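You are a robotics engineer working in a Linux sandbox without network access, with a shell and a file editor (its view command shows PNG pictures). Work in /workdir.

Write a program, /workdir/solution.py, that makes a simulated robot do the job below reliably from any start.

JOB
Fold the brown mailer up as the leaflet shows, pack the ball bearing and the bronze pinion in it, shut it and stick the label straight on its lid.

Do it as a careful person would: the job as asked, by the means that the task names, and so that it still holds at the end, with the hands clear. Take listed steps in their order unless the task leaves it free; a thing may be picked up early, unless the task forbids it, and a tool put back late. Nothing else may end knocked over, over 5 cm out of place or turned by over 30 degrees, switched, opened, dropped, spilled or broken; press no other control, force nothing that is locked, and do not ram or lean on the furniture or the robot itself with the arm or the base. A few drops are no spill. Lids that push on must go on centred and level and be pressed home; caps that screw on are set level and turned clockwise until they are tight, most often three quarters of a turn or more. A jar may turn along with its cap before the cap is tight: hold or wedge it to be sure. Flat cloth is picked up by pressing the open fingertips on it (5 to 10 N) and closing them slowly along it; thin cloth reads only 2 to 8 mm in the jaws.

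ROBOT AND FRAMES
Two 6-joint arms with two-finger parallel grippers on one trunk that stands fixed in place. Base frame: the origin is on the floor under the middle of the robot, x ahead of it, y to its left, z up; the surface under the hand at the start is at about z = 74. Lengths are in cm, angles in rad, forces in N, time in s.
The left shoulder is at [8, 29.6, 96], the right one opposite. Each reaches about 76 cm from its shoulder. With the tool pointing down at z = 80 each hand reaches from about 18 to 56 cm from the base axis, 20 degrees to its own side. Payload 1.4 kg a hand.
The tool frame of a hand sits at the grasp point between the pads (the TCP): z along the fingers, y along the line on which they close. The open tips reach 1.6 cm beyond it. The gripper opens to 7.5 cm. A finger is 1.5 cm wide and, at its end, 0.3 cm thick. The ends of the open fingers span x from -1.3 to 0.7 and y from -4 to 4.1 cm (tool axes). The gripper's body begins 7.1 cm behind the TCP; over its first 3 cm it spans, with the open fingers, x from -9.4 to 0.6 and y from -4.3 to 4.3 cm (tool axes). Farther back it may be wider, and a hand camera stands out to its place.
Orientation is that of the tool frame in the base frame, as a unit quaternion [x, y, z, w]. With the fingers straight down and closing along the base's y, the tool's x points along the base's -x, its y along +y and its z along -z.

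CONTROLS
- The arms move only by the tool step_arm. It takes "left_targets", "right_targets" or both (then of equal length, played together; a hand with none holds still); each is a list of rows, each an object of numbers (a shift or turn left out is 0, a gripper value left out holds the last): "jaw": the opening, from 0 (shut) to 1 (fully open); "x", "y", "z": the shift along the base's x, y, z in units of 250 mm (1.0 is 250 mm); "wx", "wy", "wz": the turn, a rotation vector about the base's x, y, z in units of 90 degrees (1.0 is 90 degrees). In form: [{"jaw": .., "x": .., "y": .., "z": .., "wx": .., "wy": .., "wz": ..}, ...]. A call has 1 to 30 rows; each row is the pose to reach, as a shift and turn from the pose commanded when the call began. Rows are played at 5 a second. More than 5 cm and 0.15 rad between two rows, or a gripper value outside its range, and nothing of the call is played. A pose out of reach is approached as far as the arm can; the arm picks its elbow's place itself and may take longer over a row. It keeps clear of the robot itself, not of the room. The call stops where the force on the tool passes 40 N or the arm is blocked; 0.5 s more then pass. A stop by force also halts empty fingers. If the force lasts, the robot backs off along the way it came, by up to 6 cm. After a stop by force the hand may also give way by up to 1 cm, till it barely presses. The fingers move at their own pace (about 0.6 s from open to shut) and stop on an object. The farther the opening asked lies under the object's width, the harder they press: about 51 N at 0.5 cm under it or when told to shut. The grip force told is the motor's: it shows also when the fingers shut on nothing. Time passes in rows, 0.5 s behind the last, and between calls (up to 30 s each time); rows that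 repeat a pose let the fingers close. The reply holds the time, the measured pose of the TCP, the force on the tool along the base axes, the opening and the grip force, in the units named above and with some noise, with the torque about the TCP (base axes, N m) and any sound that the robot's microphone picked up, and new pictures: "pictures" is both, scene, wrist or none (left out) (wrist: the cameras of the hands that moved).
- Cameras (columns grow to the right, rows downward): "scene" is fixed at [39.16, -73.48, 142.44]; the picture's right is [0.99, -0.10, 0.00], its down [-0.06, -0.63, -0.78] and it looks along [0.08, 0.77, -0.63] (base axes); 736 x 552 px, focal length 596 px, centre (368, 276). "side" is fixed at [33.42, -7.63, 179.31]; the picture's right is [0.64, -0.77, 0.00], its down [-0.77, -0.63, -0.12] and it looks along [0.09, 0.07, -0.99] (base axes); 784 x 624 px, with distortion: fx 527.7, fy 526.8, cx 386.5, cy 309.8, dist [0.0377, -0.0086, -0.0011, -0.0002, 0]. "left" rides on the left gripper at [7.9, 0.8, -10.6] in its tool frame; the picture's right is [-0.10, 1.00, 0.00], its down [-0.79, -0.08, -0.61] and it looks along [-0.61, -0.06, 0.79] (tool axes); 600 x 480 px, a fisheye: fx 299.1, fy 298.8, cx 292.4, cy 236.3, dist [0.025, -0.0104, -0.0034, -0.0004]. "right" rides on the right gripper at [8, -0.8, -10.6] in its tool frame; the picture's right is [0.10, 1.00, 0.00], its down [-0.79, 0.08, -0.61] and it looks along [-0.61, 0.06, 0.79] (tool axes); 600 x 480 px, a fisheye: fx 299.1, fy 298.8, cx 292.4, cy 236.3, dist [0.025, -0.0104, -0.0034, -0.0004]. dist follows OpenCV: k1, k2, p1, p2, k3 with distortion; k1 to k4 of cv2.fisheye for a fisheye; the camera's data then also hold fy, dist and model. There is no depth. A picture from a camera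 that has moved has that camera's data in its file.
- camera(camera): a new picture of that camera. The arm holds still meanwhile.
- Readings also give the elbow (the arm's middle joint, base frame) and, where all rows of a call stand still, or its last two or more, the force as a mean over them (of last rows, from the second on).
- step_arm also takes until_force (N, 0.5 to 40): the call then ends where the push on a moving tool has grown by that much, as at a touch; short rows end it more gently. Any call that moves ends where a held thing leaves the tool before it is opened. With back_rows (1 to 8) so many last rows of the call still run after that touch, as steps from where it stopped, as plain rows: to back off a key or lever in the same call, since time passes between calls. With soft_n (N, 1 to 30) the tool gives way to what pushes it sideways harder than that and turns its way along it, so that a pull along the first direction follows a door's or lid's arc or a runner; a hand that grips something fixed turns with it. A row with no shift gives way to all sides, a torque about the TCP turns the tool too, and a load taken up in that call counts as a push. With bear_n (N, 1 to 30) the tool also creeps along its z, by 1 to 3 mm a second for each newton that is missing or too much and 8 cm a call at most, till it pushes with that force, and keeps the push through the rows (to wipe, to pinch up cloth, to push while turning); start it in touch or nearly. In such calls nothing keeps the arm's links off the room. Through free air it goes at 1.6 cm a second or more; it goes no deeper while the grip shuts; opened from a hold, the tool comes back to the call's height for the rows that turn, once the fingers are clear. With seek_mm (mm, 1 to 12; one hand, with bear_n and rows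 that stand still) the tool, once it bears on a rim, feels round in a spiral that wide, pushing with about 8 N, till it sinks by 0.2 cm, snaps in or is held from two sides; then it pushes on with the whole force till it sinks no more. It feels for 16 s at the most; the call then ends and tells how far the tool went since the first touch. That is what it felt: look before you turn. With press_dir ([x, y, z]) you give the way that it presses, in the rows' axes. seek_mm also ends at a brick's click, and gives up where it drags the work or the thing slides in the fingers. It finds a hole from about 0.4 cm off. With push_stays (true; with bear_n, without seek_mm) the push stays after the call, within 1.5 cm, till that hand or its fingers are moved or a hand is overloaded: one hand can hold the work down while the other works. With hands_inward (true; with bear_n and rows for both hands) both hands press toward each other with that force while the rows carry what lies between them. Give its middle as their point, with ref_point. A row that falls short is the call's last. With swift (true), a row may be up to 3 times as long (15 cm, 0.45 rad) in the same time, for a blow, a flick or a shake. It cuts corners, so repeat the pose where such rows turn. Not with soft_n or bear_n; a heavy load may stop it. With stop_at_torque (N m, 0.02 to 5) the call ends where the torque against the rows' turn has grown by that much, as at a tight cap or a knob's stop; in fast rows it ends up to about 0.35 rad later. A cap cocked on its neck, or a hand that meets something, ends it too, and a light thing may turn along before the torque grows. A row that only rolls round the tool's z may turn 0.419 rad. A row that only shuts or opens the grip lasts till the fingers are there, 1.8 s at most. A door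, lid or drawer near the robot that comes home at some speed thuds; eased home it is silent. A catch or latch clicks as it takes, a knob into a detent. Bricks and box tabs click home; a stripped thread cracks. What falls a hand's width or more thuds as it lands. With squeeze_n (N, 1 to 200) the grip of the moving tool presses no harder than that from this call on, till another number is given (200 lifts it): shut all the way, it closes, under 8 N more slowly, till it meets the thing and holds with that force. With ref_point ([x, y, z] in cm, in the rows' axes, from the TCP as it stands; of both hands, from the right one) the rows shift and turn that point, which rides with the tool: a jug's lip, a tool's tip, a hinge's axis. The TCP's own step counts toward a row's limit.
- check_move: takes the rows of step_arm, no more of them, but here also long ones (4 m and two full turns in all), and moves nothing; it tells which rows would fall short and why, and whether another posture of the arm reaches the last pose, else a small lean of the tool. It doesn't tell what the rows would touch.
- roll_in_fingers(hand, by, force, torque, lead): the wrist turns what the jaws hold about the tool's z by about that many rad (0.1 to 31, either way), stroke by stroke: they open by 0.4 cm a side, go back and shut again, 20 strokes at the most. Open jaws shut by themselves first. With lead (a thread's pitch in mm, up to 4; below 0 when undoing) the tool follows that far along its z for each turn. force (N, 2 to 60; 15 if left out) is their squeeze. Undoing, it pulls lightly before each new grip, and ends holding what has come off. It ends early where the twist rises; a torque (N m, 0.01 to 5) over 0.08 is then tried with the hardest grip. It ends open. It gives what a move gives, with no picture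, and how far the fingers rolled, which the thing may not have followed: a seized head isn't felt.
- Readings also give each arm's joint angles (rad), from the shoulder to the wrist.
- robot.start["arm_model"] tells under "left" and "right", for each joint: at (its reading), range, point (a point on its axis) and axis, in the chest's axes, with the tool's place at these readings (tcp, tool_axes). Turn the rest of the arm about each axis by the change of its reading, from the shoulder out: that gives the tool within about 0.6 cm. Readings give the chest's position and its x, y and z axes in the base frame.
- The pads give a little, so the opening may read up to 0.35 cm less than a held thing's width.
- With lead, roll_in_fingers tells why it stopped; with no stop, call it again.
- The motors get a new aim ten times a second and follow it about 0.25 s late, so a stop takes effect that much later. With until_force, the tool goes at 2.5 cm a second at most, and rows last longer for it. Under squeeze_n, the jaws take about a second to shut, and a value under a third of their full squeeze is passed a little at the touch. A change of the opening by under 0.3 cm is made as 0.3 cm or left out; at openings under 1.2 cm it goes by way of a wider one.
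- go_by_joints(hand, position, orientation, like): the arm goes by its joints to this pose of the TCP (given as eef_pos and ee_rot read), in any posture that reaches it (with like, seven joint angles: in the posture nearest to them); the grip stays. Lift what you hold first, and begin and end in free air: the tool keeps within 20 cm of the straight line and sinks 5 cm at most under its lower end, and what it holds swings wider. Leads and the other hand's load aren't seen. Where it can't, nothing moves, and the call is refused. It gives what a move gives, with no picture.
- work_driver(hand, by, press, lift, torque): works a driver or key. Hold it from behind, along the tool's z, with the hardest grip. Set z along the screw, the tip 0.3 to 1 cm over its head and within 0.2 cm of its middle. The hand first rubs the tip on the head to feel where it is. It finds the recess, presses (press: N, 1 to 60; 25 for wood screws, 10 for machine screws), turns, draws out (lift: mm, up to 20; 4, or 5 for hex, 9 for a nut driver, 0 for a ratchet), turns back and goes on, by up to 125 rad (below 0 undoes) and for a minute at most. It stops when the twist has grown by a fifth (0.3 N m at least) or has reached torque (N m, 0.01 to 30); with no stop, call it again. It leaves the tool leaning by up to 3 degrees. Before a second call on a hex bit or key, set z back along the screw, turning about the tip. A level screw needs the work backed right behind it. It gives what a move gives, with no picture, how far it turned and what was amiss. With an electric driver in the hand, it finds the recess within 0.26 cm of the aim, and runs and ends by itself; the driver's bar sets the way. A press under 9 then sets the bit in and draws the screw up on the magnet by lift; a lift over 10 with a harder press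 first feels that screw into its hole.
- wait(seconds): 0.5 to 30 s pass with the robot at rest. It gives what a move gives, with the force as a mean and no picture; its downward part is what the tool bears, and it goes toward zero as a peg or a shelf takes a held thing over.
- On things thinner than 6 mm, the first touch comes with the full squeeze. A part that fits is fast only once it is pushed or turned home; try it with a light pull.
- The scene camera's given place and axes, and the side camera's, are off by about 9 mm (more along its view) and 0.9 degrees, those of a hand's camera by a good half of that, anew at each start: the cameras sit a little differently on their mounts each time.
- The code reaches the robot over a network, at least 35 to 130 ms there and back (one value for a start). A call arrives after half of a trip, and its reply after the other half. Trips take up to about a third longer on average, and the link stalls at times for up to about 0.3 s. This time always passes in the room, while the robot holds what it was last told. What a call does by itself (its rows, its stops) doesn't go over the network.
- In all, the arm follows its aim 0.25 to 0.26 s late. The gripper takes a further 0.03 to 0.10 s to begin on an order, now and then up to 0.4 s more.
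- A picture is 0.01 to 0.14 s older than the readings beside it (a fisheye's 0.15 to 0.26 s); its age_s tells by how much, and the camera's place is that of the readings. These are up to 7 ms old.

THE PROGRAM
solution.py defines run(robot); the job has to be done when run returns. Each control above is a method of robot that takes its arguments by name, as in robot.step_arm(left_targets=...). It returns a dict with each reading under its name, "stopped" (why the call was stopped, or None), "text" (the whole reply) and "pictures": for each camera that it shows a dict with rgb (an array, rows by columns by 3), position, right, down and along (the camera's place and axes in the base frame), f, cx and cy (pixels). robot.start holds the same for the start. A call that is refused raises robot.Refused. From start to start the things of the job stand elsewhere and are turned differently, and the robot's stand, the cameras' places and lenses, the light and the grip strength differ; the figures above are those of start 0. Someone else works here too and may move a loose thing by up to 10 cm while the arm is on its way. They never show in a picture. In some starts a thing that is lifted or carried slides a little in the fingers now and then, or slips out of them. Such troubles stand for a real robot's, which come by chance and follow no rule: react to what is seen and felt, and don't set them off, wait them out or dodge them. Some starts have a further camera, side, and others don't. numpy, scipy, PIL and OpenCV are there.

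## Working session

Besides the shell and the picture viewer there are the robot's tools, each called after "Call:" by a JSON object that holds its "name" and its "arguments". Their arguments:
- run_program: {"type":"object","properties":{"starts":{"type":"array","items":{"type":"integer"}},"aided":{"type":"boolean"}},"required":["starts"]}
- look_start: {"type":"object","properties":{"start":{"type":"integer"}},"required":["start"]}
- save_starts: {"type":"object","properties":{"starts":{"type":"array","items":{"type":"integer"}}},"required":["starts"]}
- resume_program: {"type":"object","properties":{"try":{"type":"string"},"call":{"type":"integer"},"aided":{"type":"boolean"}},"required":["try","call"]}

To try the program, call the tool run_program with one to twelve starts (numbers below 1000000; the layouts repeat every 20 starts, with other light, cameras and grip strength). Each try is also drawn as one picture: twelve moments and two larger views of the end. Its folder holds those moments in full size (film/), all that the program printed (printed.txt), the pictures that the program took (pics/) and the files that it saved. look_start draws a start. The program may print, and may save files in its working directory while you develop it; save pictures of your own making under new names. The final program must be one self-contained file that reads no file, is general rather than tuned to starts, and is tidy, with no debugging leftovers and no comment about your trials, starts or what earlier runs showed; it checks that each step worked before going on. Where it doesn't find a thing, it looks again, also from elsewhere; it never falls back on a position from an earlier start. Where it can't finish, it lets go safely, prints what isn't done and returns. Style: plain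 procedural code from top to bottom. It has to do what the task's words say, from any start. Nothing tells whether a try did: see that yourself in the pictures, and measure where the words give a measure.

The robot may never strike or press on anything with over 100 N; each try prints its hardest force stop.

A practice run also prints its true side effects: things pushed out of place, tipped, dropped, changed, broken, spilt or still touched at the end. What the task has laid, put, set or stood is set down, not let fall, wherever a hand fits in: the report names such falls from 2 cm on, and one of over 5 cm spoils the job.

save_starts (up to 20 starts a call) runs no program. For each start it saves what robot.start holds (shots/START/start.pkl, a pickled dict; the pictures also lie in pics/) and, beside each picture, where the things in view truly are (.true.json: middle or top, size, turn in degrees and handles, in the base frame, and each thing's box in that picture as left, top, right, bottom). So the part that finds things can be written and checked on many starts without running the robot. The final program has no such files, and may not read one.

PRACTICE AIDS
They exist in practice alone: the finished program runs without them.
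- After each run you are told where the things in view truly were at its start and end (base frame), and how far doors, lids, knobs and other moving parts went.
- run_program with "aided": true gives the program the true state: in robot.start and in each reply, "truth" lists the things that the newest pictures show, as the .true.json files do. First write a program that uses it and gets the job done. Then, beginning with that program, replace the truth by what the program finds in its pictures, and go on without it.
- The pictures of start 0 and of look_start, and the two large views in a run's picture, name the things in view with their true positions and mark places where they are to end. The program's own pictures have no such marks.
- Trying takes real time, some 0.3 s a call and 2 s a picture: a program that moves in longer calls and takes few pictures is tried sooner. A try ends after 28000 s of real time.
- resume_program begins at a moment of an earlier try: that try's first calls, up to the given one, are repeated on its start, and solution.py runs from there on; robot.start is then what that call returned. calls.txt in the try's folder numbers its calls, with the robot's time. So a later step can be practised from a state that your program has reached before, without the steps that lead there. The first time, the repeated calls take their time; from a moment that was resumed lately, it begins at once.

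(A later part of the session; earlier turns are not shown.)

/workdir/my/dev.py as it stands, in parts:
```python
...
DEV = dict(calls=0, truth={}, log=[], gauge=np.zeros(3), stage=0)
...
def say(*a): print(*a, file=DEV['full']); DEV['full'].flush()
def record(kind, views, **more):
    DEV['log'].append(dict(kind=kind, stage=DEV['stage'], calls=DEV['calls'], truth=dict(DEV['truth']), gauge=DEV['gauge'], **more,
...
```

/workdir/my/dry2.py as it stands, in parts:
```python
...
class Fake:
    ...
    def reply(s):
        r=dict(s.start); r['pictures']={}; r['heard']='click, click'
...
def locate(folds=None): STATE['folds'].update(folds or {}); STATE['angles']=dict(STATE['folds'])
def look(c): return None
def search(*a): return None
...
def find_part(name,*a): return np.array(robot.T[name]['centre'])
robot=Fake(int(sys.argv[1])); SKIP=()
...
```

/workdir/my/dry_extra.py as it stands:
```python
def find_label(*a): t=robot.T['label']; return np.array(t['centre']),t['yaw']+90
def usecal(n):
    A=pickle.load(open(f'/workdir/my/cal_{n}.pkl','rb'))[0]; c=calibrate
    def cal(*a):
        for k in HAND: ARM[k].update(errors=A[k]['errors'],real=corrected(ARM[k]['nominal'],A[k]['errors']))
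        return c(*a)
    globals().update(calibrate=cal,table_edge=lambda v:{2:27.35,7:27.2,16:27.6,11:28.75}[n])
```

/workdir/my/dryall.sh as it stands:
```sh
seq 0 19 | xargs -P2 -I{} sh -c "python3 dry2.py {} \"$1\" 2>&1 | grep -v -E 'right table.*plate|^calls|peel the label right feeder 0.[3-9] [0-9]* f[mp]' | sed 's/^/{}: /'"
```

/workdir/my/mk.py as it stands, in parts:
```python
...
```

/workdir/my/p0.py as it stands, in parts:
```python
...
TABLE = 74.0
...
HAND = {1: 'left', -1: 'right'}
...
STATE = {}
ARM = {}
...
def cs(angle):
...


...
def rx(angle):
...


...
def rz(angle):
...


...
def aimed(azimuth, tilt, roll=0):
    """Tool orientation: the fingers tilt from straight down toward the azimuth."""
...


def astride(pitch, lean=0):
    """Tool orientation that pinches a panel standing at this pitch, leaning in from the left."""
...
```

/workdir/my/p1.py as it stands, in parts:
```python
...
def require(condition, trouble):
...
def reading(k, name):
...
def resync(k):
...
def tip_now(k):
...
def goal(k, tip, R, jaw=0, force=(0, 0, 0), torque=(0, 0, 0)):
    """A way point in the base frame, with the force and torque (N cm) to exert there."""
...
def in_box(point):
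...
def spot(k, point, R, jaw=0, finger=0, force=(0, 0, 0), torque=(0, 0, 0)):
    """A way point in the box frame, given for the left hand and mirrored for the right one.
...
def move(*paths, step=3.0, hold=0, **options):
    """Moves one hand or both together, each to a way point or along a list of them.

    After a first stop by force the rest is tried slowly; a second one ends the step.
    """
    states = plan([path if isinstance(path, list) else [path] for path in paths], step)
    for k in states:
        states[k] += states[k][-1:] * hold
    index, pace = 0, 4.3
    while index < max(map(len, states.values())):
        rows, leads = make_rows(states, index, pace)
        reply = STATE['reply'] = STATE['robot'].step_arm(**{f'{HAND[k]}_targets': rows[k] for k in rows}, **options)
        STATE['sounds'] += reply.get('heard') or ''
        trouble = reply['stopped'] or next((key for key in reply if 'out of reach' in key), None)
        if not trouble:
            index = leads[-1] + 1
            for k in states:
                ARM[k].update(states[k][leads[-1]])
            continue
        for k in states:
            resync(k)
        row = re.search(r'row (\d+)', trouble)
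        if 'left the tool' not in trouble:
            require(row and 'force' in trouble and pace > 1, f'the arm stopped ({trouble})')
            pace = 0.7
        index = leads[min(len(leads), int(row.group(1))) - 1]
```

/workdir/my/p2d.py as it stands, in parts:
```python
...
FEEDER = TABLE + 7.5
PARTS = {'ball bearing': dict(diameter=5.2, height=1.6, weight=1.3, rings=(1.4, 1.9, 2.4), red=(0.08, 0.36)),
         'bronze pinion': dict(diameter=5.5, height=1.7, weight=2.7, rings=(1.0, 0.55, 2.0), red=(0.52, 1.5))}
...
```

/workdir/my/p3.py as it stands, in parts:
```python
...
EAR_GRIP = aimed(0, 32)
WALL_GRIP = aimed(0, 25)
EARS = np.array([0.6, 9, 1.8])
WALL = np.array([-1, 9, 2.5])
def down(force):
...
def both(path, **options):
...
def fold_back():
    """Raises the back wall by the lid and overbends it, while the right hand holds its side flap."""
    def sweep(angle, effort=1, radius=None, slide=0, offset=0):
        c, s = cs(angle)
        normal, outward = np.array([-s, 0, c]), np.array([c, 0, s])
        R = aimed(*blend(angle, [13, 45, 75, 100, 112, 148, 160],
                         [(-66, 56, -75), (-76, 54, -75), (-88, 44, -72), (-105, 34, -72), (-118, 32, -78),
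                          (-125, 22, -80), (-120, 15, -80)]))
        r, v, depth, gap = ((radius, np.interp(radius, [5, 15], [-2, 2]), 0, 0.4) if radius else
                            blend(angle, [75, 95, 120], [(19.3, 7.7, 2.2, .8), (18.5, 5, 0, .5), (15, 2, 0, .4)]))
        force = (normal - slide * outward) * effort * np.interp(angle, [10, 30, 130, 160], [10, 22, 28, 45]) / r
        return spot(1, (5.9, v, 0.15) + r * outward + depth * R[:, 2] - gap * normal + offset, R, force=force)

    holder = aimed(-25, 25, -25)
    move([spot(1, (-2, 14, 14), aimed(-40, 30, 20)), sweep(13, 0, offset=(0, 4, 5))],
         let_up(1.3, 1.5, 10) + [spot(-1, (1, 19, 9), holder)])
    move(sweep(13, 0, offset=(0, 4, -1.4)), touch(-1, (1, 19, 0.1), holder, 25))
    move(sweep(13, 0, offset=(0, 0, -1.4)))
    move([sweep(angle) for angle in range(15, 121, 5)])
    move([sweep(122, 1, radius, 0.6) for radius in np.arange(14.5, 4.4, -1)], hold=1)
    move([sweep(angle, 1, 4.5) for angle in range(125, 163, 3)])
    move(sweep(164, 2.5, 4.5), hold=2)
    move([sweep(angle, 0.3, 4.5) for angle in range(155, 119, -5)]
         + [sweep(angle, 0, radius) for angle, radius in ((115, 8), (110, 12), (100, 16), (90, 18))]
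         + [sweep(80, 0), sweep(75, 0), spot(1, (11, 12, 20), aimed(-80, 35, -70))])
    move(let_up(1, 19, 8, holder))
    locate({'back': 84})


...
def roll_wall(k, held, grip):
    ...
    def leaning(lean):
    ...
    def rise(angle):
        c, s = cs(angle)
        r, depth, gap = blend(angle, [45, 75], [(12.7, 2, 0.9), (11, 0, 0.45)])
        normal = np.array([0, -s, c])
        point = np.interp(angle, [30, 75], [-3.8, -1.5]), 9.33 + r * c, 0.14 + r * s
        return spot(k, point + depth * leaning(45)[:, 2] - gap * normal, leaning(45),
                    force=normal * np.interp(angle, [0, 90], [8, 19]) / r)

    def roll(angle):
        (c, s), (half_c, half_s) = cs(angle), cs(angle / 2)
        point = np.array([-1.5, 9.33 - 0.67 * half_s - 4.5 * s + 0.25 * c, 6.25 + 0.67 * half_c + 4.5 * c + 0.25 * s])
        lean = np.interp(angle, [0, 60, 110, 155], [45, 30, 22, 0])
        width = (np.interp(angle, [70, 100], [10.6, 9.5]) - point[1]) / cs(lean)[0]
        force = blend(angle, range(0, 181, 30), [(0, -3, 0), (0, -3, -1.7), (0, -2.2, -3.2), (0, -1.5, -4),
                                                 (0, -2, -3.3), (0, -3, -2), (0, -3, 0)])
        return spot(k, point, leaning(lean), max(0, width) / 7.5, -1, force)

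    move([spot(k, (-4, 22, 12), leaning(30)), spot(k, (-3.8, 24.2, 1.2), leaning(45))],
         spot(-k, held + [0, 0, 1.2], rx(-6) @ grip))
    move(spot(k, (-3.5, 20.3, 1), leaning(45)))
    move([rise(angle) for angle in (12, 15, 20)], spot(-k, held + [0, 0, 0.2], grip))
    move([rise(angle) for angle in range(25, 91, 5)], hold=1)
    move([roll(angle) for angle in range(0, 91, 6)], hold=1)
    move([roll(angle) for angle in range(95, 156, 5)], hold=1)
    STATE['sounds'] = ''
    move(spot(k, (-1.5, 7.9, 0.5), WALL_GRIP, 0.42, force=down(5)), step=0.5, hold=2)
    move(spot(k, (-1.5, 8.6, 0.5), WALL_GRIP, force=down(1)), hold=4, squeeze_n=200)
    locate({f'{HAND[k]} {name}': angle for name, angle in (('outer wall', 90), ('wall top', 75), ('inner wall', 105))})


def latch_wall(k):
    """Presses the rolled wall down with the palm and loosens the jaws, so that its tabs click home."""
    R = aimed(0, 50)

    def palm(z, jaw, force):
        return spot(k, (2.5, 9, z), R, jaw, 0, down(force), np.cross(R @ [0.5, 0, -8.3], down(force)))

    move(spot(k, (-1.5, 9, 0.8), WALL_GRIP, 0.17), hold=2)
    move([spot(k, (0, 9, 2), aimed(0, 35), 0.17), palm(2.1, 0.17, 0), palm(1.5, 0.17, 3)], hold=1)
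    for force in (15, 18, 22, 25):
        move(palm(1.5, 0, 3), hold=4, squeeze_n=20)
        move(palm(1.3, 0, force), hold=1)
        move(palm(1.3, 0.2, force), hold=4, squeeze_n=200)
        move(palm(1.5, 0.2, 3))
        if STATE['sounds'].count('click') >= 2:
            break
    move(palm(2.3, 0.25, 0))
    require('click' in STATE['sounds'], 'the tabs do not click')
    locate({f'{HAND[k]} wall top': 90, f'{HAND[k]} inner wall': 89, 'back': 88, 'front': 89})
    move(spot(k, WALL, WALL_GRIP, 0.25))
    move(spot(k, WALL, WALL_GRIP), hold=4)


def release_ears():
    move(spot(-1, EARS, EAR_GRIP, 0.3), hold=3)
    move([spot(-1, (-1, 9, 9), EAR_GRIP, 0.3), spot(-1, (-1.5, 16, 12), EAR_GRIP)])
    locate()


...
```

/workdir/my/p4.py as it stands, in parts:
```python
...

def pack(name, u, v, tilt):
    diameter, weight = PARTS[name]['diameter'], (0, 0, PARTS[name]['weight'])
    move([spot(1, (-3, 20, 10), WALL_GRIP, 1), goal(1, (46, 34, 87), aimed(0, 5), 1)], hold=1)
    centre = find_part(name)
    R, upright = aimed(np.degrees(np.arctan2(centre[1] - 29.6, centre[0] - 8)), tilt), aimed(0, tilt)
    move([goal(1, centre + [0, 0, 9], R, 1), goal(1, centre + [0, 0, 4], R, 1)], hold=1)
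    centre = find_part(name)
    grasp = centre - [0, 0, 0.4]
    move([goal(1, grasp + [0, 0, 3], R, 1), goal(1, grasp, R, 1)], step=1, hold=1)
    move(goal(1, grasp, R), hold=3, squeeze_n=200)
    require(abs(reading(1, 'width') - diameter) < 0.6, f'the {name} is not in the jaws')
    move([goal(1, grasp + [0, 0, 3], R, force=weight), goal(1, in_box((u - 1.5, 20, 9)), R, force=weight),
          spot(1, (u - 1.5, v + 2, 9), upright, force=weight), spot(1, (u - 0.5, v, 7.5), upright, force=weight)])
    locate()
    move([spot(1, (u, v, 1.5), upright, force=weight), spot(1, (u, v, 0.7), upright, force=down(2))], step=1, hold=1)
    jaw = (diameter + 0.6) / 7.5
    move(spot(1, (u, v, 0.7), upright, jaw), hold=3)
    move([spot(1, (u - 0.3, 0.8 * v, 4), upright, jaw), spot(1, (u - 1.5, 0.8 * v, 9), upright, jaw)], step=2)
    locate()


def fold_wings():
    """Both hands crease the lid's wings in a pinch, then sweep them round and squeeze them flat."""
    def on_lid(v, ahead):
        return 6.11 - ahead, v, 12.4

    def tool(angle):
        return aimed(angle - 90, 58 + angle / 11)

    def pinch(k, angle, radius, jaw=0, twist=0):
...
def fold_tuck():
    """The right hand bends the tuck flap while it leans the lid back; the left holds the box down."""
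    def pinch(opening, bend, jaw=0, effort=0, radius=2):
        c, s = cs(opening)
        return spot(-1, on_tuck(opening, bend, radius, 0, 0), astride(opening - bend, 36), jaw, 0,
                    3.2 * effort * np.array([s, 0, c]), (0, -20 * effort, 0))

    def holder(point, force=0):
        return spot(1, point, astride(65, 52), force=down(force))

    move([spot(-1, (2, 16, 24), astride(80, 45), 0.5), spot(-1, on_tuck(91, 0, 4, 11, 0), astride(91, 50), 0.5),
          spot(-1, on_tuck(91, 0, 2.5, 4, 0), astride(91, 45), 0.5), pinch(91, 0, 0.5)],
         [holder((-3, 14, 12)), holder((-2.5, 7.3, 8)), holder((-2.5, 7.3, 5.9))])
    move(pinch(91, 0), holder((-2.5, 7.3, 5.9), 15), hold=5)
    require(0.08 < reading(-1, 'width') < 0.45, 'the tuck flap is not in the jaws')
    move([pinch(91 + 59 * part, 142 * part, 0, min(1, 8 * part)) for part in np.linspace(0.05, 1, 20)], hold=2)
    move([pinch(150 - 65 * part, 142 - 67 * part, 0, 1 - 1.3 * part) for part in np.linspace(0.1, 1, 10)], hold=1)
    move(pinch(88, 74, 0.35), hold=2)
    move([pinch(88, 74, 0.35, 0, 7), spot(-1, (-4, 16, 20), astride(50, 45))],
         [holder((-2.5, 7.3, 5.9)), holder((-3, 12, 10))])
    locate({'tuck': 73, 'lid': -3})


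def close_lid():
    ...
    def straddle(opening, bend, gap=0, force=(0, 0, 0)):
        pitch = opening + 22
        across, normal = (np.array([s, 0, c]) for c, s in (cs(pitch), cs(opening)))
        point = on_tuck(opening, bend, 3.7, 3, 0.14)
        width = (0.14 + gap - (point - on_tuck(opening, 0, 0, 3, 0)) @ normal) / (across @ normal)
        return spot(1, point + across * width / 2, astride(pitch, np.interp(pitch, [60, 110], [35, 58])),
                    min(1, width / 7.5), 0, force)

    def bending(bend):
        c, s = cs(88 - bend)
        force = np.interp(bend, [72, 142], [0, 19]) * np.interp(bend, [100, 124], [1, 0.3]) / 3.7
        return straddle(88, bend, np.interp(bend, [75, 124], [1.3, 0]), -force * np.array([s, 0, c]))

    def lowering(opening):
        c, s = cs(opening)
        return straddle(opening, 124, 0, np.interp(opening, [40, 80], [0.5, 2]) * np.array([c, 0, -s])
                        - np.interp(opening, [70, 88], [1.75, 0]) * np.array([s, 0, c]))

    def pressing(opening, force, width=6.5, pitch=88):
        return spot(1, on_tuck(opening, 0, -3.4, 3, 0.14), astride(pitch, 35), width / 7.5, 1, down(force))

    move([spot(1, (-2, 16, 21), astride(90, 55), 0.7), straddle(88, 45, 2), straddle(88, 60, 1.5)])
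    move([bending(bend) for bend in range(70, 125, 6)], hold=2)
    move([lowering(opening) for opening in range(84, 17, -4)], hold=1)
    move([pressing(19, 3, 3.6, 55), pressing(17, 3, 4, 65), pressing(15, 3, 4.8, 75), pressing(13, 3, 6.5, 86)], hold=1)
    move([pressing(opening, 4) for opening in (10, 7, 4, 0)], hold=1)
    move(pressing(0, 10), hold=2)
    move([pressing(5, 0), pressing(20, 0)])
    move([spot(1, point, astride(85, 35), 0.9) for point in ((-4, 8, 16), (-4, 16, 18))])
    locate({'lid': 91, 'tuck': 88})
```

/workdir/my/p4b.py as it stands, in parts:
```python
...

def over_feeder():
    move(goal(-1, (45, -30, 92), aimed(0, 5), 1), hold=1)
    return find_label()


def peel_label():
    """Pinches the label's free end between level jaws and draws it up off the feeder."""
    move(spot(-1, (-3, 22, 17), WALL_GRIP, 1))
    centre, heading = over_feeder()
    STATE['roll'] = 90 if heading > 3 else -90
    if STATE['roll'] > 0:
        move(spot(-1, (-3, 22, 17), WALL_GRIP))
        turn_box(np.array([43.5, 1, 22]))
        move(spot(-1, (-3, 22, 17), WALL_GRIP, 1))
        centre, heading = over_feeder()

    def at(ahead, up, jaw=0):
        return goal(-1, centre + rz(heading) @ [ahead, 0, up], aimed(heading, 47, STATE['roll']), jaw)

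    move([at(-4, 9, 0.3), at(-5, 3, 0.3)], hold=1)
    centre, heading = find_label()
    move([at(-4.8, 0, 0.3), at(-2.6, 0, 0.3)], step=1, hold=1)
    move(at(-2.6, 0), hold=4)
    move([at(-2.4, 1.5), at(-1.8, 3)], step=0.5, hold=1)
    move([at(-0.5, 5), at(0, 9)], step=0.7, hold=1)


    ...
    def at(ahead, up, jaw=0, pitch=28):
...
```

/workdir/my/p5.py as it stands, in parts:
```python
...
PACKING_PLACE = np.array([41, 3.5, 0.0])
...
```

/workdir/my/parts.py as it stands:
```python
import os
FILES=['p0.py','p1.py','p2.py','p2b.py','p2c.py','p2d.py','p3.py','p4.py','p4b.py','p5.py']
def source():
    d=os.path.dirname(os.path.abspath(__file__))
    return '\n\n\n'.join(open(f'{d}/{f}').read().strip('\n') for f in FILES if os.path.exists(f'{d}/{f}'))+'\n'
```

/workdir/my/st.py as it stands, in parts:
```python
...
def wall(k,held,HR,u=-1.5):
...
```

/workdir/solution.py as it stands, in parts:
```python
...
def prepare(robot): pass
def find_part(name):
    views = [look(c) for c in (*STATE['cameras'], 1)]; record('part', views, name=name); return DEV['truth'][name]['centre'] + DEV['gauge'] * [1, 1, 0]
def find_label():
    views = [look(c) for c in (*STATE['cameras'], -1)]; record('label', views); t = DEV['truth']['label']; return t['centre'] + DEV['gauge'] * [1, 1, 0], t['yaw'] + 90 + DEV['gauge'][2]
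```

```bash
cd /workdir/my
python3 - <<'E'
def sub(f,a,b):
    s=open(f).read(); assert s.count(a)==1,(f,a,s.count(a)); open(f,'w').write(s.replace(a,b))
def cut(f,a,b,new):
    s=open(f).read(); i=s.index(a); j=s.index(b,i) if b else len(s); open(f,'w').write(s[:i]+new+s[j:])
cut('p1.py',"        trouble = reply['stopped']",None,'''        short = next((reply[key] for key in reply if 'out of reach' in key), None)
        trouble = reply['stopped'] or short
        if not trouble:
            index = leads[-1] + 1
            for k in states:
                ARM[k].update(states[k][leads[-1]])
            continue
        for k in states:
            resync(k)
        row = re.search(r'row (\\d+)', trouble)
        if reply['stopped'] and 'left the tool' not in trouble:
            require(row and 'force' in trouble and pace > 1, f'the arm stopped ({trouble})')
            pace = 0.7
        index = leads[min(len(leads), int(row.group(1))) - 1] + (not reply['stopped'])
''')
sub('p3.py',"point = np.interp(angle, [30, 75], [-3.8, -1.5]), 9.33 + r * c, 0.14 + r * s","point = -1.5, 9.33 + r * c, 0.4 + r * s")
cut('p3.py',"    move([spot(k, (-4, 22, 12), leaning(30))","    move([roll(angle) for angle in range(0, 91, 6)]",'''    move([spot(k, (-1.5, 24, 12), leaning(30)), spot(k, (-1.5, 25, 1.2), leaning(45))],
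         spot(-k, held + [0, 0, 1.3], rx(-6) @ grip))
    move(spot(k, (-1.5, 20.3, 1), leaning(45)))
    move([rise(angle) for angle in (12, 15, 20)], spot(-k, held + [0, 0, 0.9], grip))
    move([rise(angle) for angle in range(25, 91, 5)], hold=1)
    move(spot(-k, held + [0, 0, 0.2], grip), hold=1)
''')
sub('p3.py',"for force in (15, 18, 22, 25):","for force in (18, 23, 27, 30):")
cut('p3.py',"def release_ears():",None,'''def shift_box(hands, target):
    """Lifts the box a little by the held side walls and sets it down at the target."""
    lifted = WALL + [0, 0, 0.8]
    move(*(spot(k, lifted, WALL_GRIP) for k in hands))
    STATE['box'] = np.array(target)
    move(*([spot(k, lifted, WALL_GRIP), spot(k, WALL, WALL_GRIP, force=down(1))] for k in hands), step=1.5, hold=1)


def release_ears():
    """Lets go of the ears and makes room for the right hand beside the open wall."""
    move(spot(-1, EARS, EAR_GRIP, 0.3), hold=3)
    move([spot(-1, (-1, 9, 9), EAR_GRIP, 0.3), spot(-1, (-1.5, 16, 12), EAR_GRIP)])
    shift_box([1], (STATE['edge'] + 9.3, 7, 0))
    locate()


def carry_box():
    """Takes the box by both side walls from the table's edge to where it is packed."""
    shift_box(HAND, PACKING_PLACE)
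    both(lambda k: spot(k, WALL, WALL_GRIP, 0.3), hold=2)
    both(lambda k: [spot(k, (-1, 9, 9), WALL_GRIP, 0.3), spot(k, (-6, 20, 15), WALL_GRIP, 1)])
    locate()
''')
sub('p3.py',"locate({'back': 84})","locate({'back': 84, 'left back ear': -15, 'right back ear': -15})")
cut('p4.py',"def pack(","def fold_wings",'''def find_part(name):
    """Looks for a part in the box, on its board, and then round about."""
    over_box = in_box((-5, 0, 13))
    for point in (over_box, (44, 34, 89), (40, 24, 89), (48, 38, 89), (36, 38, 89), (48, 26, 89)):
        move([spot(1, (-5, 19, 13), aimed(0, 5), 1)] * bool((point[1] > 20) != (tip_now(1)[0][1] > 20))
             + [goal(1, point, aimed(0, 5), 1)], hold=1)
        centre = see_part(name, look(1), np.add(point, (4, 0, 0)), 14)
        if centre is not None:
            return centre
    raise RuntimeError(f'the {name} is not to be seen')


def holds(name):
    return abs(reading(1, 'width') - PARTS[name]['diameter']) < 0.6


def take_part(name, centre, tilt):
    """Looks at a part once more from close by and, if it still lies there, grips and lifts it."""
    R = aimed(np.degrees(np.arctan2(centre[1] - 29.6, centre[0] - 8)), tilt)
    move([goal(1, centre + [0, 0, 9], R, 1), goal(1, centre + [0, 0, 4], R, 1)], hold=1)
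    seen = see_part(name, look(1), centre, 2)
    if seen is not None:
        grasp = seen - [0, 0, 0.4]
        move([goal(1, grasp + [0, 0, 3], R, 1), goal(1, grasp, R, 1)], step=1, hold=1)
        move(goal(1, grasp, R), hold=3, squeeze_n=200)
        move(goal(1, grasp + [0, 0, 2.5], R, 1 - holds(name), -down(PARTS[name]['weight'])))
    return holds(name)


def put_part(name, u, v, tilt):
    """Carries a part low over the table, lifts it over the wall and sets it on the box's floor."""
    R, force, jaw = aimed(0, tilt), -down(PARTS[name]['weight']), (PARTS[name]['diameter'] + 0.6) / 7.5
    for point in ((u - 1.5, 19, 4.5), (u - 1.5, 17, 8.5), (u - 1, v, 8.5)):
        move(spot(1, point, R, force=force))
        if not holds(name):
            return
    move([spot(1, (u, v, 1.5), R, force=force), spot(1, (u, v, 0.7), R, force=down(2))], step=1, hold=1)
    move(spot(1, (u, v, 0.7), R, jaw), hold=3)
    move([spot(1, (u - 0.3, 0.8 * v, 4), R, jaw), spot(1, (u - 1.5, 0.8 * v, 9), R, jaw)], step=2)


def pack(name, u, v, tilt):
    for _ in range(6):
        centre = find_part(name)
        locate()
        if np.all(np.abs(rz(-STATE['box'][2]) @ (centre - in_box((0, 0, 0)))) < [5, 8, 3]):
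            return
        if take_part(name, centre, tilt):
            put_part(name, u, v, tilt)
        move(goal(1, [*tip_now(1)[0][:2], TABLE + 11], tip_now(1)[1], 1))
    raise RuntimeError(f'the {name} does not get into the box')


''')
sub('p4.py',"locate({'tuck': 73, 'lid': -3})","locate({'tuck': 73, 'lid': -8})")
sub('p4.py',"        pitch = opening + 22\n","        pitch = min(opening, 88) + 22\n")
cut('p4.py',"        c, s = cs(88 - bend)","    def lowering",'''        opening = np.interp(bend, [85, 124], [rest, 88])
        c, s = cs(opening - bend)
        force = np.interp(bend, [72, 142], [0, 19]) * np.interp(bend, [100, 124], [1, 0.3]) / 3.7
        return straddle(opening, bend, np.interp(bend, [80, 124], [2, 0]), -force * np.array([s, 0, c]))

''')
sub('p4.py',"    move([spot(1, (-2, 16, 21), astride(90, 55), 0.7), straddle(88, 45, 2), straddle(88, 60, 1.5)])",
"    rest = np.clip(180 - STATE['angles']['back'] - STATE['angles']['lid'], 85, 105)\n    move([spot(1, (-2, 16, 21), astride(90, 55), 0.7), straddle(rest, 45, 2.5), straddle(rest, 60, 2.2)])")
cut('p4b.py',"def over_feeder","def peel_label",'''def over_feeder():
    """Looks for the label from above its feeder, and then from round about."""
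    for point in ((45, -30, 92), (44, -24, 93), (42, -37, 93), (38, -30, 95)):
        move(goal(-1, point, aimed(0, 5), 1), hold=1)
        found = see_label(look(-1), (point[0] + 2, point[1], 0), FEEDER, 12)
        if found:
            return found
    raise RuntimeError('the label is not to be seen')


''')
sub('p4b.py',"    centre, heading = find_label()\n    move([at(-4.8","    centre, heading = see_label(look(-1), (*centre[:2], heading), FEEDER, 2)\n    move([at(-4.8")
E
cat > dev_extra.py <<'E'
_see_part = see_part
def see_part(name, view, *a):
    c = _see_part(name, view, *a); record('part', [view], name=name, args=a); t = DEV['truth'].get(name)
    say(f"  @{DEV['calls']} {name[:6]} {c} s{STATE['score']:.2f}", *(['true', np.array(t['centre']) + DEV['gauge'] * [1, 1, 0]] if t else [])); return c
_see_label = see_label
def see_label(view, *a):
    c = _see_label(view, *a); record('label', [view], args=a); t = DEV['truth'].get('label')
    say(f"  @{DEV['calls']} label {c and np.r_[c[0], c[1]]} s{STATE['score']:.2f}", *(['true', np.r_[np.array(t['centre']) + DEV['gauge'] * [1, 1, 0], t['yaw'] + 90 + DEV['gauge'][2]], 'tilt', t['tilt']] if t else [])); return c
E
cat >> dry_extra.py <<'E'
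def see_label(*a): return find_label()
PACKED=set()
def see_part(name,view,near,reach):
    c=in_box((0,0,1)) if name in PACKED else np.array(robot.T[name]['centre'])
    return c if np.abs(c-near)[:2].max()<reach else None
def holds(name): return tip_now(1)[0][2]>0
_put=put_part
def put_part(name,*a): PACKED.add(name); _put(name,*a)
E
sed -i '/^def find_part/d' dry2.py; python3 dry2.py 7 "usecal(7)"; python3 dry2.py 16 "usecal(16)"
```

```text
2 crease the back wall right table -5.5 58 plate
4 fold the back wall right table -2.6 67 plate
4 fold the back wall right platform 2.1 68 cam
9 latch the left wall left platform 1.8 125 cam
19 peel the label right feeder 0.5 212 fm row 0 [ 47.5 -25.   83. ] [ 53.9 -28.9  77.7]
20 stick the label on arms 1.0 215 fm plate
calls 225
2 crease the back wall right table -5.8 58 plate
4 fold the back wall right table -3.0 67 plate
9 latch the left wall left platform 1.7 125 cam
19 peel the label right feeder 0.6 218 fm row 0 [ 45.5 -32.2  82.9] [ 51.7 -27.6  77.7]
calls 231
```

```bash
cd /workdir/my; cat > ed.py <<'E'
def sub(f,a,b):
    s=open(f).read(); assert s.count(a)==1,(f,a,s.count(a)); open(f,'w').write(s.replace(a,b))
def cut(f,a,b,new):
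    s=open(f).read(); i=s.index(a); j=s.index(b,i) if b else len(s); open(f,'w').write(s[:i]+new+s[j:])
E
python3 - <<'E'
from ed import *
cut('p3.py',"def shift_box(",None,'''def release_ears():
    move(spot(-1, EARS, EAR_GRIP, 0.3), hold=3)
    move([spot(-1, (-1, 9, 9), EAR_GRIP, 0.3), spot(-1, (-1.5, 16, 12), EAR_GRIP)])
    locate()


def carry_box():
    """Takes the box by both side walls from the table's edge to where it is packed."""
    lifted = WALL + [0, 0, 0.7]
    both(lambda k: spot(k, lifted, WALL_GRIP))
    STATE['box'] = PACKING_PLACE
    both(lambda k: [spot(k, lifted, WALL_GRIP), spot(k, WALL, WALL_GRIP, force=down(1))], step=1.5, hold=1)
    both(lambda k: spot(k, WALL, WALL_GRIP, 0.3), hold=2)
    both(lambda k: [spot(k, (-1, 9, 9), WALL_GRIP, 0.3), spot(k, (-6, 20, 15), WALL_GRIP, 1)])
    locate()
''')
sub('p3.py',"    move([spot(k, (-1.5, 24, 12), leaning(30))","""    move(spot(-k, held + [0, 0, 1], grip))
    STATE['box'] = np.array([STATE['edge'] + 10.3, 5.2 - 1.7 * k, 0])
    move([spot(k, (-1.5, 24, 12), leaning(30))""")
E
time sh dryall.sh | sort -k2,2n -s | cut -c1-150
```

```text
0: 11 roll the right wall right feeder 1.4 134 plate row 8 [ 35.7 -19.1  76.1] [ 51.2 -30.9  77.7]
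1: 11 roll the right wall right feeder 0.9 134 fm row 8 [ 35.7 -19.1  76.1] [ 48.7 -33.3  77.7]
10: 11 roll the right wall right feeder 0.7 136 plate row 0 [ 37.3 -14.6  76.3] [ 51.3 -28.1  77.7]
11: 11 roll the right wall right feeder 0.9 136 plate row 0 [ 37.3 -14.6  76.3] [ 51.1 -29.1  77.7]
13: 11 roll the right wall right feeder 0.0 134 fm row 8 [ 35.7 -19.1  76.1] [ 47.8 -33.   77.7]
16: 11 roll the right wall right feeder 0.9 136 plate row 0 [ 37.3 -14.6  76.3] [ 51.7 -27.6  77.7]
18: 11 roll the right wall right feeder 0.4 134 plate row 8 [ 35.7 -19.1  76.1] [ 49.4 -33.   77.7]
7: 20 stick the label on arms 1.2 215 fm plate
real	1m57.777s
user	3m46.519s
sys	0m1.639s
```

```bash
cd /workdir/my; sed -i "s/STATE\['edge'\] + 10.3, 5.2 - 1.7 \* k, 0/STATE['edge'] + 10.2, 7 - 3.5 * k, 0/" p3.py; sh dryall.sh | sort -k2,2n -s | cut -c1-150;  python3 dry2.py 7 "usecal(7)"; python3 mk.py
```

```text
13: 11 roll the right wall right feeder 1.1 134 plate row 8 [ 35.6 -15.5  76.2] [ 47.8 -33.   77.7]
7: 20 stick the label on arms 1.2 215 fm plate
2 crease the back wall right table -5.5 58 plate
4 fold the back wall right table -2.6 67 plate
4 fold the back wall right platform 2.1 68 cam
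12 latch the right wall right table 0.7 147 plate
19 peel the label right feeder 0.5 212 fm row 0 [ 47.5 -25.   83. ] [ 53.9 -28.9  77.7]
20 stick the label on arms 1.0 215 fm plate
calls 225
1199 lines
```

Call:
{"name": "run_program", "arguments": {"starts": [7,11,13,1], "aided": true}}

```text
start 7: the program ran to its end; ended at 394 s after 232 calls; force stops 0; side effects: rp box right front ear is still touched; rp box right back ear is still touched; picture: runs/060_start7/film.png
truly, at the start (base frame, cm): brown mailer middle [44.5, 2.5, 74.1], turned -85.0 degrees; ball bearing middle [45.0, 35.5, 76.0], turned -90.0 degrees; brown mailer inside top [44.9, 2.6, 74.3], turned -85.0 degrees; bronze pinion middle [55.0, 35.5, 76.0], turned -90.0 degrees; label middle [50.0, -26.7, 81.5], turned -120.0 degrees; brown mailer right front ear middle [36.8, -9.8, 74.1], turned to -0.0 degrees (shut 90.0, open 0.0); brown mailer front wall middle [35.6, 1.7, 74.1], turned to 0.0 degrees (shut 90.0, open 0.0); brown mailer right outer wall middle [45.7, -9.8, 74.1], turned to -0.0 degrees (shut 90.0, open 0.0); brown mailer left front ear middle [34.6, 13.3, 74.1], turned to -0.0 degrees (shut 90.0, open 0.0); brown mailer right wall top middle [46.0, -13.2, 74.1], turned to 0.0 degrees (shut 90.0, open 0.0); brown mailer left inner wall middle [42.7, 21.6, 74.1], turned to 0.0 degrees (shut 90.0, open 0.0); brown mailer left wall top middle [43.0, 18.3, 74.1], turned to 0.0 degrees (shut 90.0, open 0.0); brown mailer right inner wall middle [46.3, -16.5, 74.1], turned to 0.0 degrees (shut 90.0, open 0.0); brown mailer left outer wall middle [43.3, 14.9, 74.1], turned to -0.0 degrees (shut 90.0, open 0.0); brown mailer right back ear middle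 [54.4, -8.2, 74.1], turned to 0.0 degrees (shut 90.0, open 0.0); parts board middle [50.0, 35.5, 74.6], turned -90.0 degrees
truly, at the end (base frame, cm): brown mailer middle [38.3, 3.0, 74.2], turned -91.0 degrees; ball bearing middle [45.0, 35.5, 76.0], turned -90.0 degrees; brown mailer inside top [38.7, 3.0, 74.4], turned -91.0 degrees; bronze pinion middle [55.0, 35.5, 76.0], turned -90.0 degrees; label middle [50.0, -26.7, 81.5], turned -120.0 degrees; brown mailer left outer wall middle [38.5, 12.3, 77.2], turned to 89.8 degrees (shut 90.0, open 0.0); brown mailer left inner wall middle [38.5, 11.6, 77.5], turned to 108.6 degrees (shut 90.0, open 0.0); brown mailer left wall top middle [38.5, 12.0, 80.4], turned to 69.7 degrees (shut 90.0, open 0.0); brown mailer left back ear middle [42.0, 11.9, 77.3], turned to 89.5 degrees (shut 90.0, open 0.0); brown mailer right front ear middle [34.7, -6.0, 77.4], turned to 89.0 degrees (shut 90.0, open 0.0); brown mailer right back ear middle [41.6, -6.1, 77.4], turned to 89.3 degrees (shut 90.0, open 0.0); brown mailer left front ear middle [35.1, 12.1, 77.2], turned to 89.5 degrees (shut 90.0, open 0.0); brown mailer right outer wall middle [38.1, -9.4, 74.4], turned to 0.5 degrees (shut 90.0, open 0.0); brown mailer right wall top middle [38.0, -12.8, 74.4], turned to -0.1 degrees (shut 90.0, open 0.0); brown mailer right inner wall middle [37.9, -16.1, 74.5], turned to 0.2 degrees (shut 90.0, open 0.0); brown mailer front wall middle [32.3, 3.1, 77.2], turned to 86.7 degrees (shut 90.0, open 0.0)
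truly, parts that move: brown mailer right front ear turns from 90 (shut) to 0 (open) degrees: -0 at the start, -77.9 to 162.8 on the way, 89 at the end; brown mailer front wall turns from 90 (shut) to 0 (open) degrees: 0 at the start, 0 to 161.2 on the way, 86.7 at the end; brown mailer right outer wall turns from 90 (shut) to 0 (open) degrees: -0 at the start, -0.2 to 2 on the way, 0.5 at the end; brown mailer left front ear turns from 90 (shut) to 0 (open) degrees: -0 at the start, -77.9 to 163.4 on the way, 89.5 at the end; brown mailer right wall top turns from 90 (shut) to 0 (open) degrees: 0 at the start, -0.2 to 0 on the way, -0.1 at the end; brown mailer left inner wall turns from 90 (shut) to 0 (open) degrees: 0 at the start, -0.1 to 110.7 on the way, 108.6 at the end; brown mailer left wall top turns from 90 (shut) to 0 (open) degrees: 0 at the start, -0.1 to 98.2 on the way, 69.7 at the end; brown mailer right inner wall turns from 90 (shut) to 0 (open) degrees: 0 at the start, 0 to 0.3 on the way, 0.2 at the end
Stopped, as the tabs do not click. Not done: latch the left wall, let go of the ears, roll the right wall, latch the right wall, set the box down, pack the ball bearing, pack the bronze pinion, fold the wings, fold the tuck flap, shut the lid, peel the label, stick the label on

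start 11: the program ran to its end; ended at 402 s after 241 calls; force stops 0; side effects: rp box right front ear is still touched; rp box right back ear is still touched; rp box left side is still touched; rp box left inner is still touched; picture: runs/060_start11/film.png
truly, at the start (base frame, cm): brown mailer middle [45.1, 0.6, 74.1], turned -75.0 degrees; ball bearing middle [45.1, 33.4, 76.0], turned -85.0 degrees; brown mailer inside top [45.5, 0.7, 74.3], turned -75.0 degrees; bronze pinion middle [55.0, 34.2, 76.0], turned -85.0 degrees; label middle [46.7, -30.0, 81.5], turned -78.0 degrees; brown mailer front wall middle [36.5, -1.7, 74.1], turned to 0.0 degrees (shut 90.0, open 0.0); brown mailer right front ear middle [39.6, -12.9, 74.1], turned to -0.0 degrees (shut 90.0, open 0.0); brown mailer right outer wall middle [48.4, -11.4, 74.1], turned to -0.0 degrees (shut 90.0, open 0.0); brown mailer left front ear middle [33.6, 9.5, 74.1], turned to -0.0 degrees (shut 90.0, open 0.0); brown mailer right wall top middle [49.2, -14.6, 74.1], turned to 0.0 degrees (shut 90.0, open 0.0); brown mailer right inner wall middle [50.1, -17.9, 74.1], turned to 0.0 degrees (shut 90.0, open 0.0); brown mailer left outer wall middle [41.9, 12.6, 74.1], turned to -0.0 degrees (shut 90.0, open 0.0); brown mailer back wall middle [53.8, 2.9, 74.1], turned to -0.0 degrees (shut 90.0, open 0.0); brown mailer right back ear middle [56.7, -8.3, 74.1], turned to 0.0 degrees (shut 90.0, open 0.0); brown mailer left wall top middle [41.0, 15.8, 74.1], turned to 0.0 degrees (shut 90.0, open 0.0); label feeder middle [51.1, -29.0, 77.7], turned -78.0 degrees
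truly, at the end (base frame, cm): brown mailer middle [40.1, 1.7, 74.2], turned -99.0 degrees; ball bearing middle [45.1, 33.4, 76.0], turned -85.0 degrees; bronze pinion middle [55.0, 34.2, 76.0], turned -85.0 degrees; label middle [46.7, -30.0, 81.5], turned -78.0 degrees; brown mailer left inner wall middle [41.3, 9.8, 77.7], turned to 117.2 degrees (shut 90.0, open 0.0); brown mailer left outer wall middle [41.5, 10.9, 77.2], turned to 89.9 degrees (shut 90.0, open 0.0); brown mailer left front ear middle [37.9, 11.2, 77.4], turned to 89.6 degrees (shut 90.0, open 0.0); brown mailer right front ear middle [35.2, -6.2, 77.4], turned to 99.4 degrees (shut 90.0, open 0.0); brown mailer left wall top middle [41.5, 10.7, 80.5], turned to 51.6 degrees (shut 90.0, open 0.0); brown mailer right back ear middle [42.6, -7.2, 77.4], turned to 101.3 degrees (shut 90.0, open 0.0); brown mailer left back ear middle [45.1, 10.1, 77.4], turned to 89.6 degrees (shut 90.0, open 0.0); brown mailer right outer wall middle [38.2, -10.5, 74.2], turned to 0.2 degrees (shut 90.0, open 0.0); brown mailer right wall top middle [37.7, -13.9, 74.2], turned to -0.1 degrees (shut 90.0, open 0.0); brown mailer front wall middle [33.9, 2.7, 77.2], turned to 83.3 degrees (shut 90.0, open 0.0); brown mailer back wall middle [46.4, 0.8, 77.2], turned to 81.8 degrees (shut 90.0, open 0.0); brown mailer right inner wall middle [37.2, -17.2, 74.2], turned to 0.3 degrees (shut 90.0, open 0.0)
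truly, parts that move: brown mailer front wall turns from 90 (shut) to 0 (open) degrees: 0 at the start, 0 to 161 on the way, 83.3 at the end; brown mailer right front ear turns from 90 (shut) to 0 (open) degrees: -0 at the start, -77.1 to 164 on the way, 99.4 at the end; brown mailer right outer wall turns from 90 (shut) to 0 (open) degrees: -0 at the start, -0.2 to 1.9 on the way, 0.2 at the end; brown mailer left front ear turns from 90 (shut) to 0 (open) degrees: -0 at the start, -77.1 to 162.9 on the way, 89.6 at the end; brown mailer right wall top turns from 90 (shut) to 0 (open) degrees: 0 at the start, -0.2 to 0 on the way, -0.1 at the end; brown mailer right inner wall turns from 90 (shut) to 0 (open) degrees: 0 at the start, 0 to 0.3 on the way, 0.3 at the end; brown mailer left outer wall turns from 90 (shut) to 0 (open) degrees: -0 at the start, -0 to 90.5 on the way, 89.9 at the end; brown mailer back wall turns from 90 (shut) to 0 (open) degrees: -0 at the start, -0 to 151.2 on the way, 81.8 at the end
Stopped, as the tabs do not click. Not done: latch the left wall, let go of the ears, roll the right wall, latch the right wall, set the box down, pack the ball bearing, pack the bronze pinion, fold the wings, fold the tuck flap, shut the lid, peel the label, stick the label on

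start 13: the program ran to its end; ended at 406 s after 234 calls; force stops 1, the hardest at 81 N; side effects: rp box right front ear is still touched; rp box right back ear is still touched; rp box left inner is still touched; picture: runs/060_start13/film.png
truly, at the start (base frame, cm): brown mailer middle [42.6, 0.7, 74.1], turned -76.0 degrees; ball bearing middle [45.3, 34.1, 76.0], turned -91.0 degrees; brown mailer inside top [43.0, 0.8, 74.3], turned -76.0 degrees; bronze pinion middle [55.3, 34.0, 76.0], turned -91.0 degrees; label middle [43.4, -33.5, 81.5], turned -83.0 degrees; brown mailer right front ear middle [36.9, -12.7, 74.1], turned to -0.0 degrees (shut 90.0, open 0.0); brown mailer front wall middle [34.0, -1.5, 74.1], turned to 0.0 degrees (shut 90.0, open 0.0); brown mailer right outer wall middle [45.7, -11.3, 74.1], turned to -0.0 degrees (shut 90.0, open 0.0); brown mailer right wall top middle [46.5, -14.6, 74.1], turned to 0.0 degrees (shut 90.0, open 0.0); brown mailer right inner wall middle [47.3, -17.8, 74.1], turned to 0.0 degrees (shut 90.0, open 0.0); brown mailer left front ear middle [31.2, 9.8, 74.1], turned to -0.0 degrees (shut 90.0, open 0.0); brown mailer right back ear middle [54.0, -8.4, 74.1], turned to 0.0 degrees (shut 90.0, open 0.0); brown mailer back wall middle [51.3, 2.9, 74.1], turned to -0.0 degrees (shut 90.0, open 0.0); brown mailer left outer wall middle [39.6, 12.7, 74.1], turned to -0.0 degrees (shut 90.0, open 0.0); label feeder middle [47.8, -32.9, 77.7], turned -83.0 degrees; brown mailer left wall top middle [38.7, 16.0, 74.1], turned to 0.0 degrees (shut 90.0, open 0.0)
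truly, at the end (base frame, cm): brown mailer middle [39.8, 1.7, 74.3], turned -95.0 degrees; ball bearing middle [45.3, 34.1, 76.0], turned -91.0 degrees; brown mailer inside top [40.2, 1.6, 74.4], turned -95.0 degrees; bronze pinion middle [55.3, 34.0, 76.0], turned -91.0 degrees; label middle [43.4, -33.5, 81.5], turned -83.0 degrees; brown mailer left outer wall middle [40.7, 11.0, 77.3], turned to 90.0 degrees (shut 90.0, open 0.0); brown mailer left inner wall middle [40.7, 9.9, 77.8], turned to 116.7 degrees (shut 90.0, open 0.0); brown mailer left front ear middle [37.1, 11.0, 77.5], turned to 89.6 degrees (shut 90.0, open 0.0); brown mailer right front ear middle [35.4, -6.7, 77.6], turned to 94.2 degrees (shut 90.0, open 0.0); brown mailer left wall top middle [40.8, 10.7, 80.5], turned to 53.7 degrees (shut 90.0, open 0.0); brown mailer right back ear middle [42.8, -7.4, 77.5], turned to 95.9 degrees (shut 90.0, open 0.0); brown mailer right outer wall middle [38.7, -10.7, 74.3], turned to -0.0 degrees (shut 90.0, open 0.0); brown mailer left back ear middle [44.4, 10.3, 77.5], turned to 89.6 degrees (shut 90.0, open 0.0); brown mailer right wall top middle [38.3, -14.1, 74.3], turned to -0.0 degrees (shut 90.0, open 0.0); brown mailer front wall middle [33.6, 2.3, 77.3], turned to 82.4 degrees (shut 90.0, open 0.0); brown mailer right inner wall middle [38.0, -17.4, 74.4], turned to 0.3 degrees (shut 90.0, open 0.0)
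truly, parts that move: brown mailer right front ear turns from 90 (shut) to 0 (open) degrees: -0 at the start, -78.3 to 162.3 on the way, 94.2 at the end; brown mailer front wall turns from 90 (shut) to 0 (open) degrees: 0 at the start, 0 to 161.3 on the way, 82.4 at the end; brown mailer right outer wall turns from 90 (shut) to 0 (open) degrees: -0 at the start, -0.4 to 2.1 on the way, -0 at the end; brown mailer right wall top turns from 90 (shut) to 0 (open) degrees: 0 at the start, -0.2 to 0 on the way, -0 at the end; brown mailer right inner wall turns from 90 (shut) to 0 (open) degrees: 0 at the start, 0 to 0.3 on the way, 0.3 at the end; brown mailer left front ear turns from 90 (shut) to 0 (open) degrees: -0 at the start, -78.3 to 162.6 on the way, 89.6 at the end; brown mailer right back ear turns from 90 (shut) to 0 (open) degrees: 0 at the start, -32.9 to 168.9 on the way, 95.9 at the end; brown mailer back wall turns from 90 (shut) to 0 (open) degrees: -0 at the start, -0 to 150.8 on the way, 82 at the end
Stopped, as the tabs do not click. Not done: latch the left wall, let go of the ears, roll the right wall, latch the right wall, set the box down, pack the ball bearing, pack the bronze pinion, fold the wings, fold the tuck flap, shut the lid, peel the label, stick the label on

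start 1: the program ran to its end; ended at 602 s after 387 calls; force stops 0; side effects: none; picture: runs/060_start1/film.png
truly, at the start (base frame, cm): brown mailer middle [42.1, 0.8, 74.1], turned -86.0 degrees; ball bearing middle [44.6, 33.2, 76.0], turned -86.0 degrees; brown mailer inside top [42.5, 0.8, 74.3], turned -86.0 degrees; bronze pinion middle [54.6, 33.9, 76.0], turned -86.0 degrees; label middle [44.2, -33.3, 81.5], turned -90.0 degrees; brown mailer right front ear middle [34.1, -11.4, 74.1], turned to -0.0 degrees (shut 90.0, open 0.0); brown mailer front wall middle [33.2, 0.2, 74.1], turned to 0.0 degrees (shut 90.0, open 0.0); brown mailer right outer wall middle [42.9, -11.6, 74.1], turned to -0.0 degrees (shut 90.0, open 0.0); brown mailer right wall top middle [43.1, -15.0, 74.1], turned to 0.0 degrees (shut 90.0, open 0.0); brown mailer left front ear middle [32.5, 11.8, 74.1], turned to -0.0 degrees (shut 90.0, open 0.0); brown mailer right inner wall middle [43.4, -18.3, 74.1], turned to 0.0 degrees (shut 90.0, open 0.0); brown mailer left outer wall middle [41.3, 13.1, 74.1], turned to -0.0 degrees (shut 90.0, open 0.0); brown mailer right back ear middle [51.7, -10.2, 74.1], turned to 0.0 degrees (shut 90.0, open 0.0); brown mailer back wall middle [51.0, 1.4, 74.1], turned to -0.0 degrees (shut 90.0, open 0.0); brown mailer left wall top middle [41.0, 16.5, 74.1], turned to 0.0 degrees (shut 90.0, open 0.0); parts board middle [49.6, 33.6, 74.6], turned -86.0 degrees
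truly, at the end (base frame, cm): brown mailer middle [42.8, 2.7, 74.1], turned -92.0 degrees; label middle [42.3, 0.5, 80.2], turned -92.0 degrees; brown mailer right wall top middle [42.5, -6.3, 80.3], turned to 89.4 degrees (shut 90.0, open 0.0); brown mailer left wall top middle [43.1, 11.8, 80.2], turned to 91.2 degrees (shut 90.0, open 0.0); brown mailer right outer wall middle [42.5, -6.6, 77.2], turned to 89.5 degrees (shut 90.0, open 0.0); brown mailer left front ear middle [39.8, 11.9, 77.1], turned to 89.5 degrees (shut 90.0, open 0.0); brown mailer right lid wing middle [42.5, -5.3, 77.8], turned to 93.9 degrees (shut 90.0, open 0.0); brown mailer right inner wall middle [42.5, -5.9, 77.3], turned to 89.9 degrees (shut 90.0, open 0.0); brown mailer left outer wall middle [43.1, 12.1, 77.2], turned to 89.6 degrees (shut 90.0, open 0.0); brown mailer left lid wing middle [43.1, 10.8, 77.8], turned to 93.5 degrees (shut 90.0, open 0.0); brown mailer left inner wall middle [43.1, 11.4, 77.2], turned to 88.2 degrees (shut 90.0, open 0.0); brown mailer lid middle [42.8, 2.7, 80.0], turned to 91.1 degrees (shut 90.0, open 0.0); parts board middle [49.6, 33.6, 74.6], turned -86.0 degrees; brown mailer front wall middle [36.9, 3.0, 77.2], turned to 89.2 degrees (shut 90.0, open 0.0); brown mailer tuck flap middle [37.2, 2.9, 77.1], turned to 88.5 degrees (shut 90.0, open 0.0); label feeder middle [48.7, -33.3, 77.7], turned -90.0 degrees
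truly, parts that move: brown mailer right front ear turns from 90 (shut) to 0 (open) degrees: -0 at the start, -77 to 164.9 on the way, 89.5 at the end; brown mailer front wall turns from 90 (shut) to 0 (open) degrees: 0 at the start, 0 to 160.9 on the way, 89.2 at the end; brown mailer right outer wall turns from 90 (shut) to 0 (open) degrees: -0 at the start, -0.2 to 90.4 on the way, 89.5 at the end; brown mailer right wall top turns from 90 (shut) to 0 (open) degrees: 0 at the start, -0.2 to 98.2 on the way, 89.4 at the end; brown mailer left front ear turns from 90 (shut) to 0 (open) degrees: -0 at the start, -77 to 163.1 on the way, 89.5 at the end; brown mailer right inner wall turns from 90 (shut) to 0 (open) degrees: 0 at the start, 0 to 108.6 on the way, 89.9 at the end; brown mailer left outer wall turns from 90 (shut) to 0 (open) degrees: -0 at the start, -0 to 90.4 on the way, 89.6 at the end; brown mailer right back ear turns from 90 (shut) to 0 (open) degrees: 0 at the start, -32.9 to 172 on the way, 89.5 at the end
```

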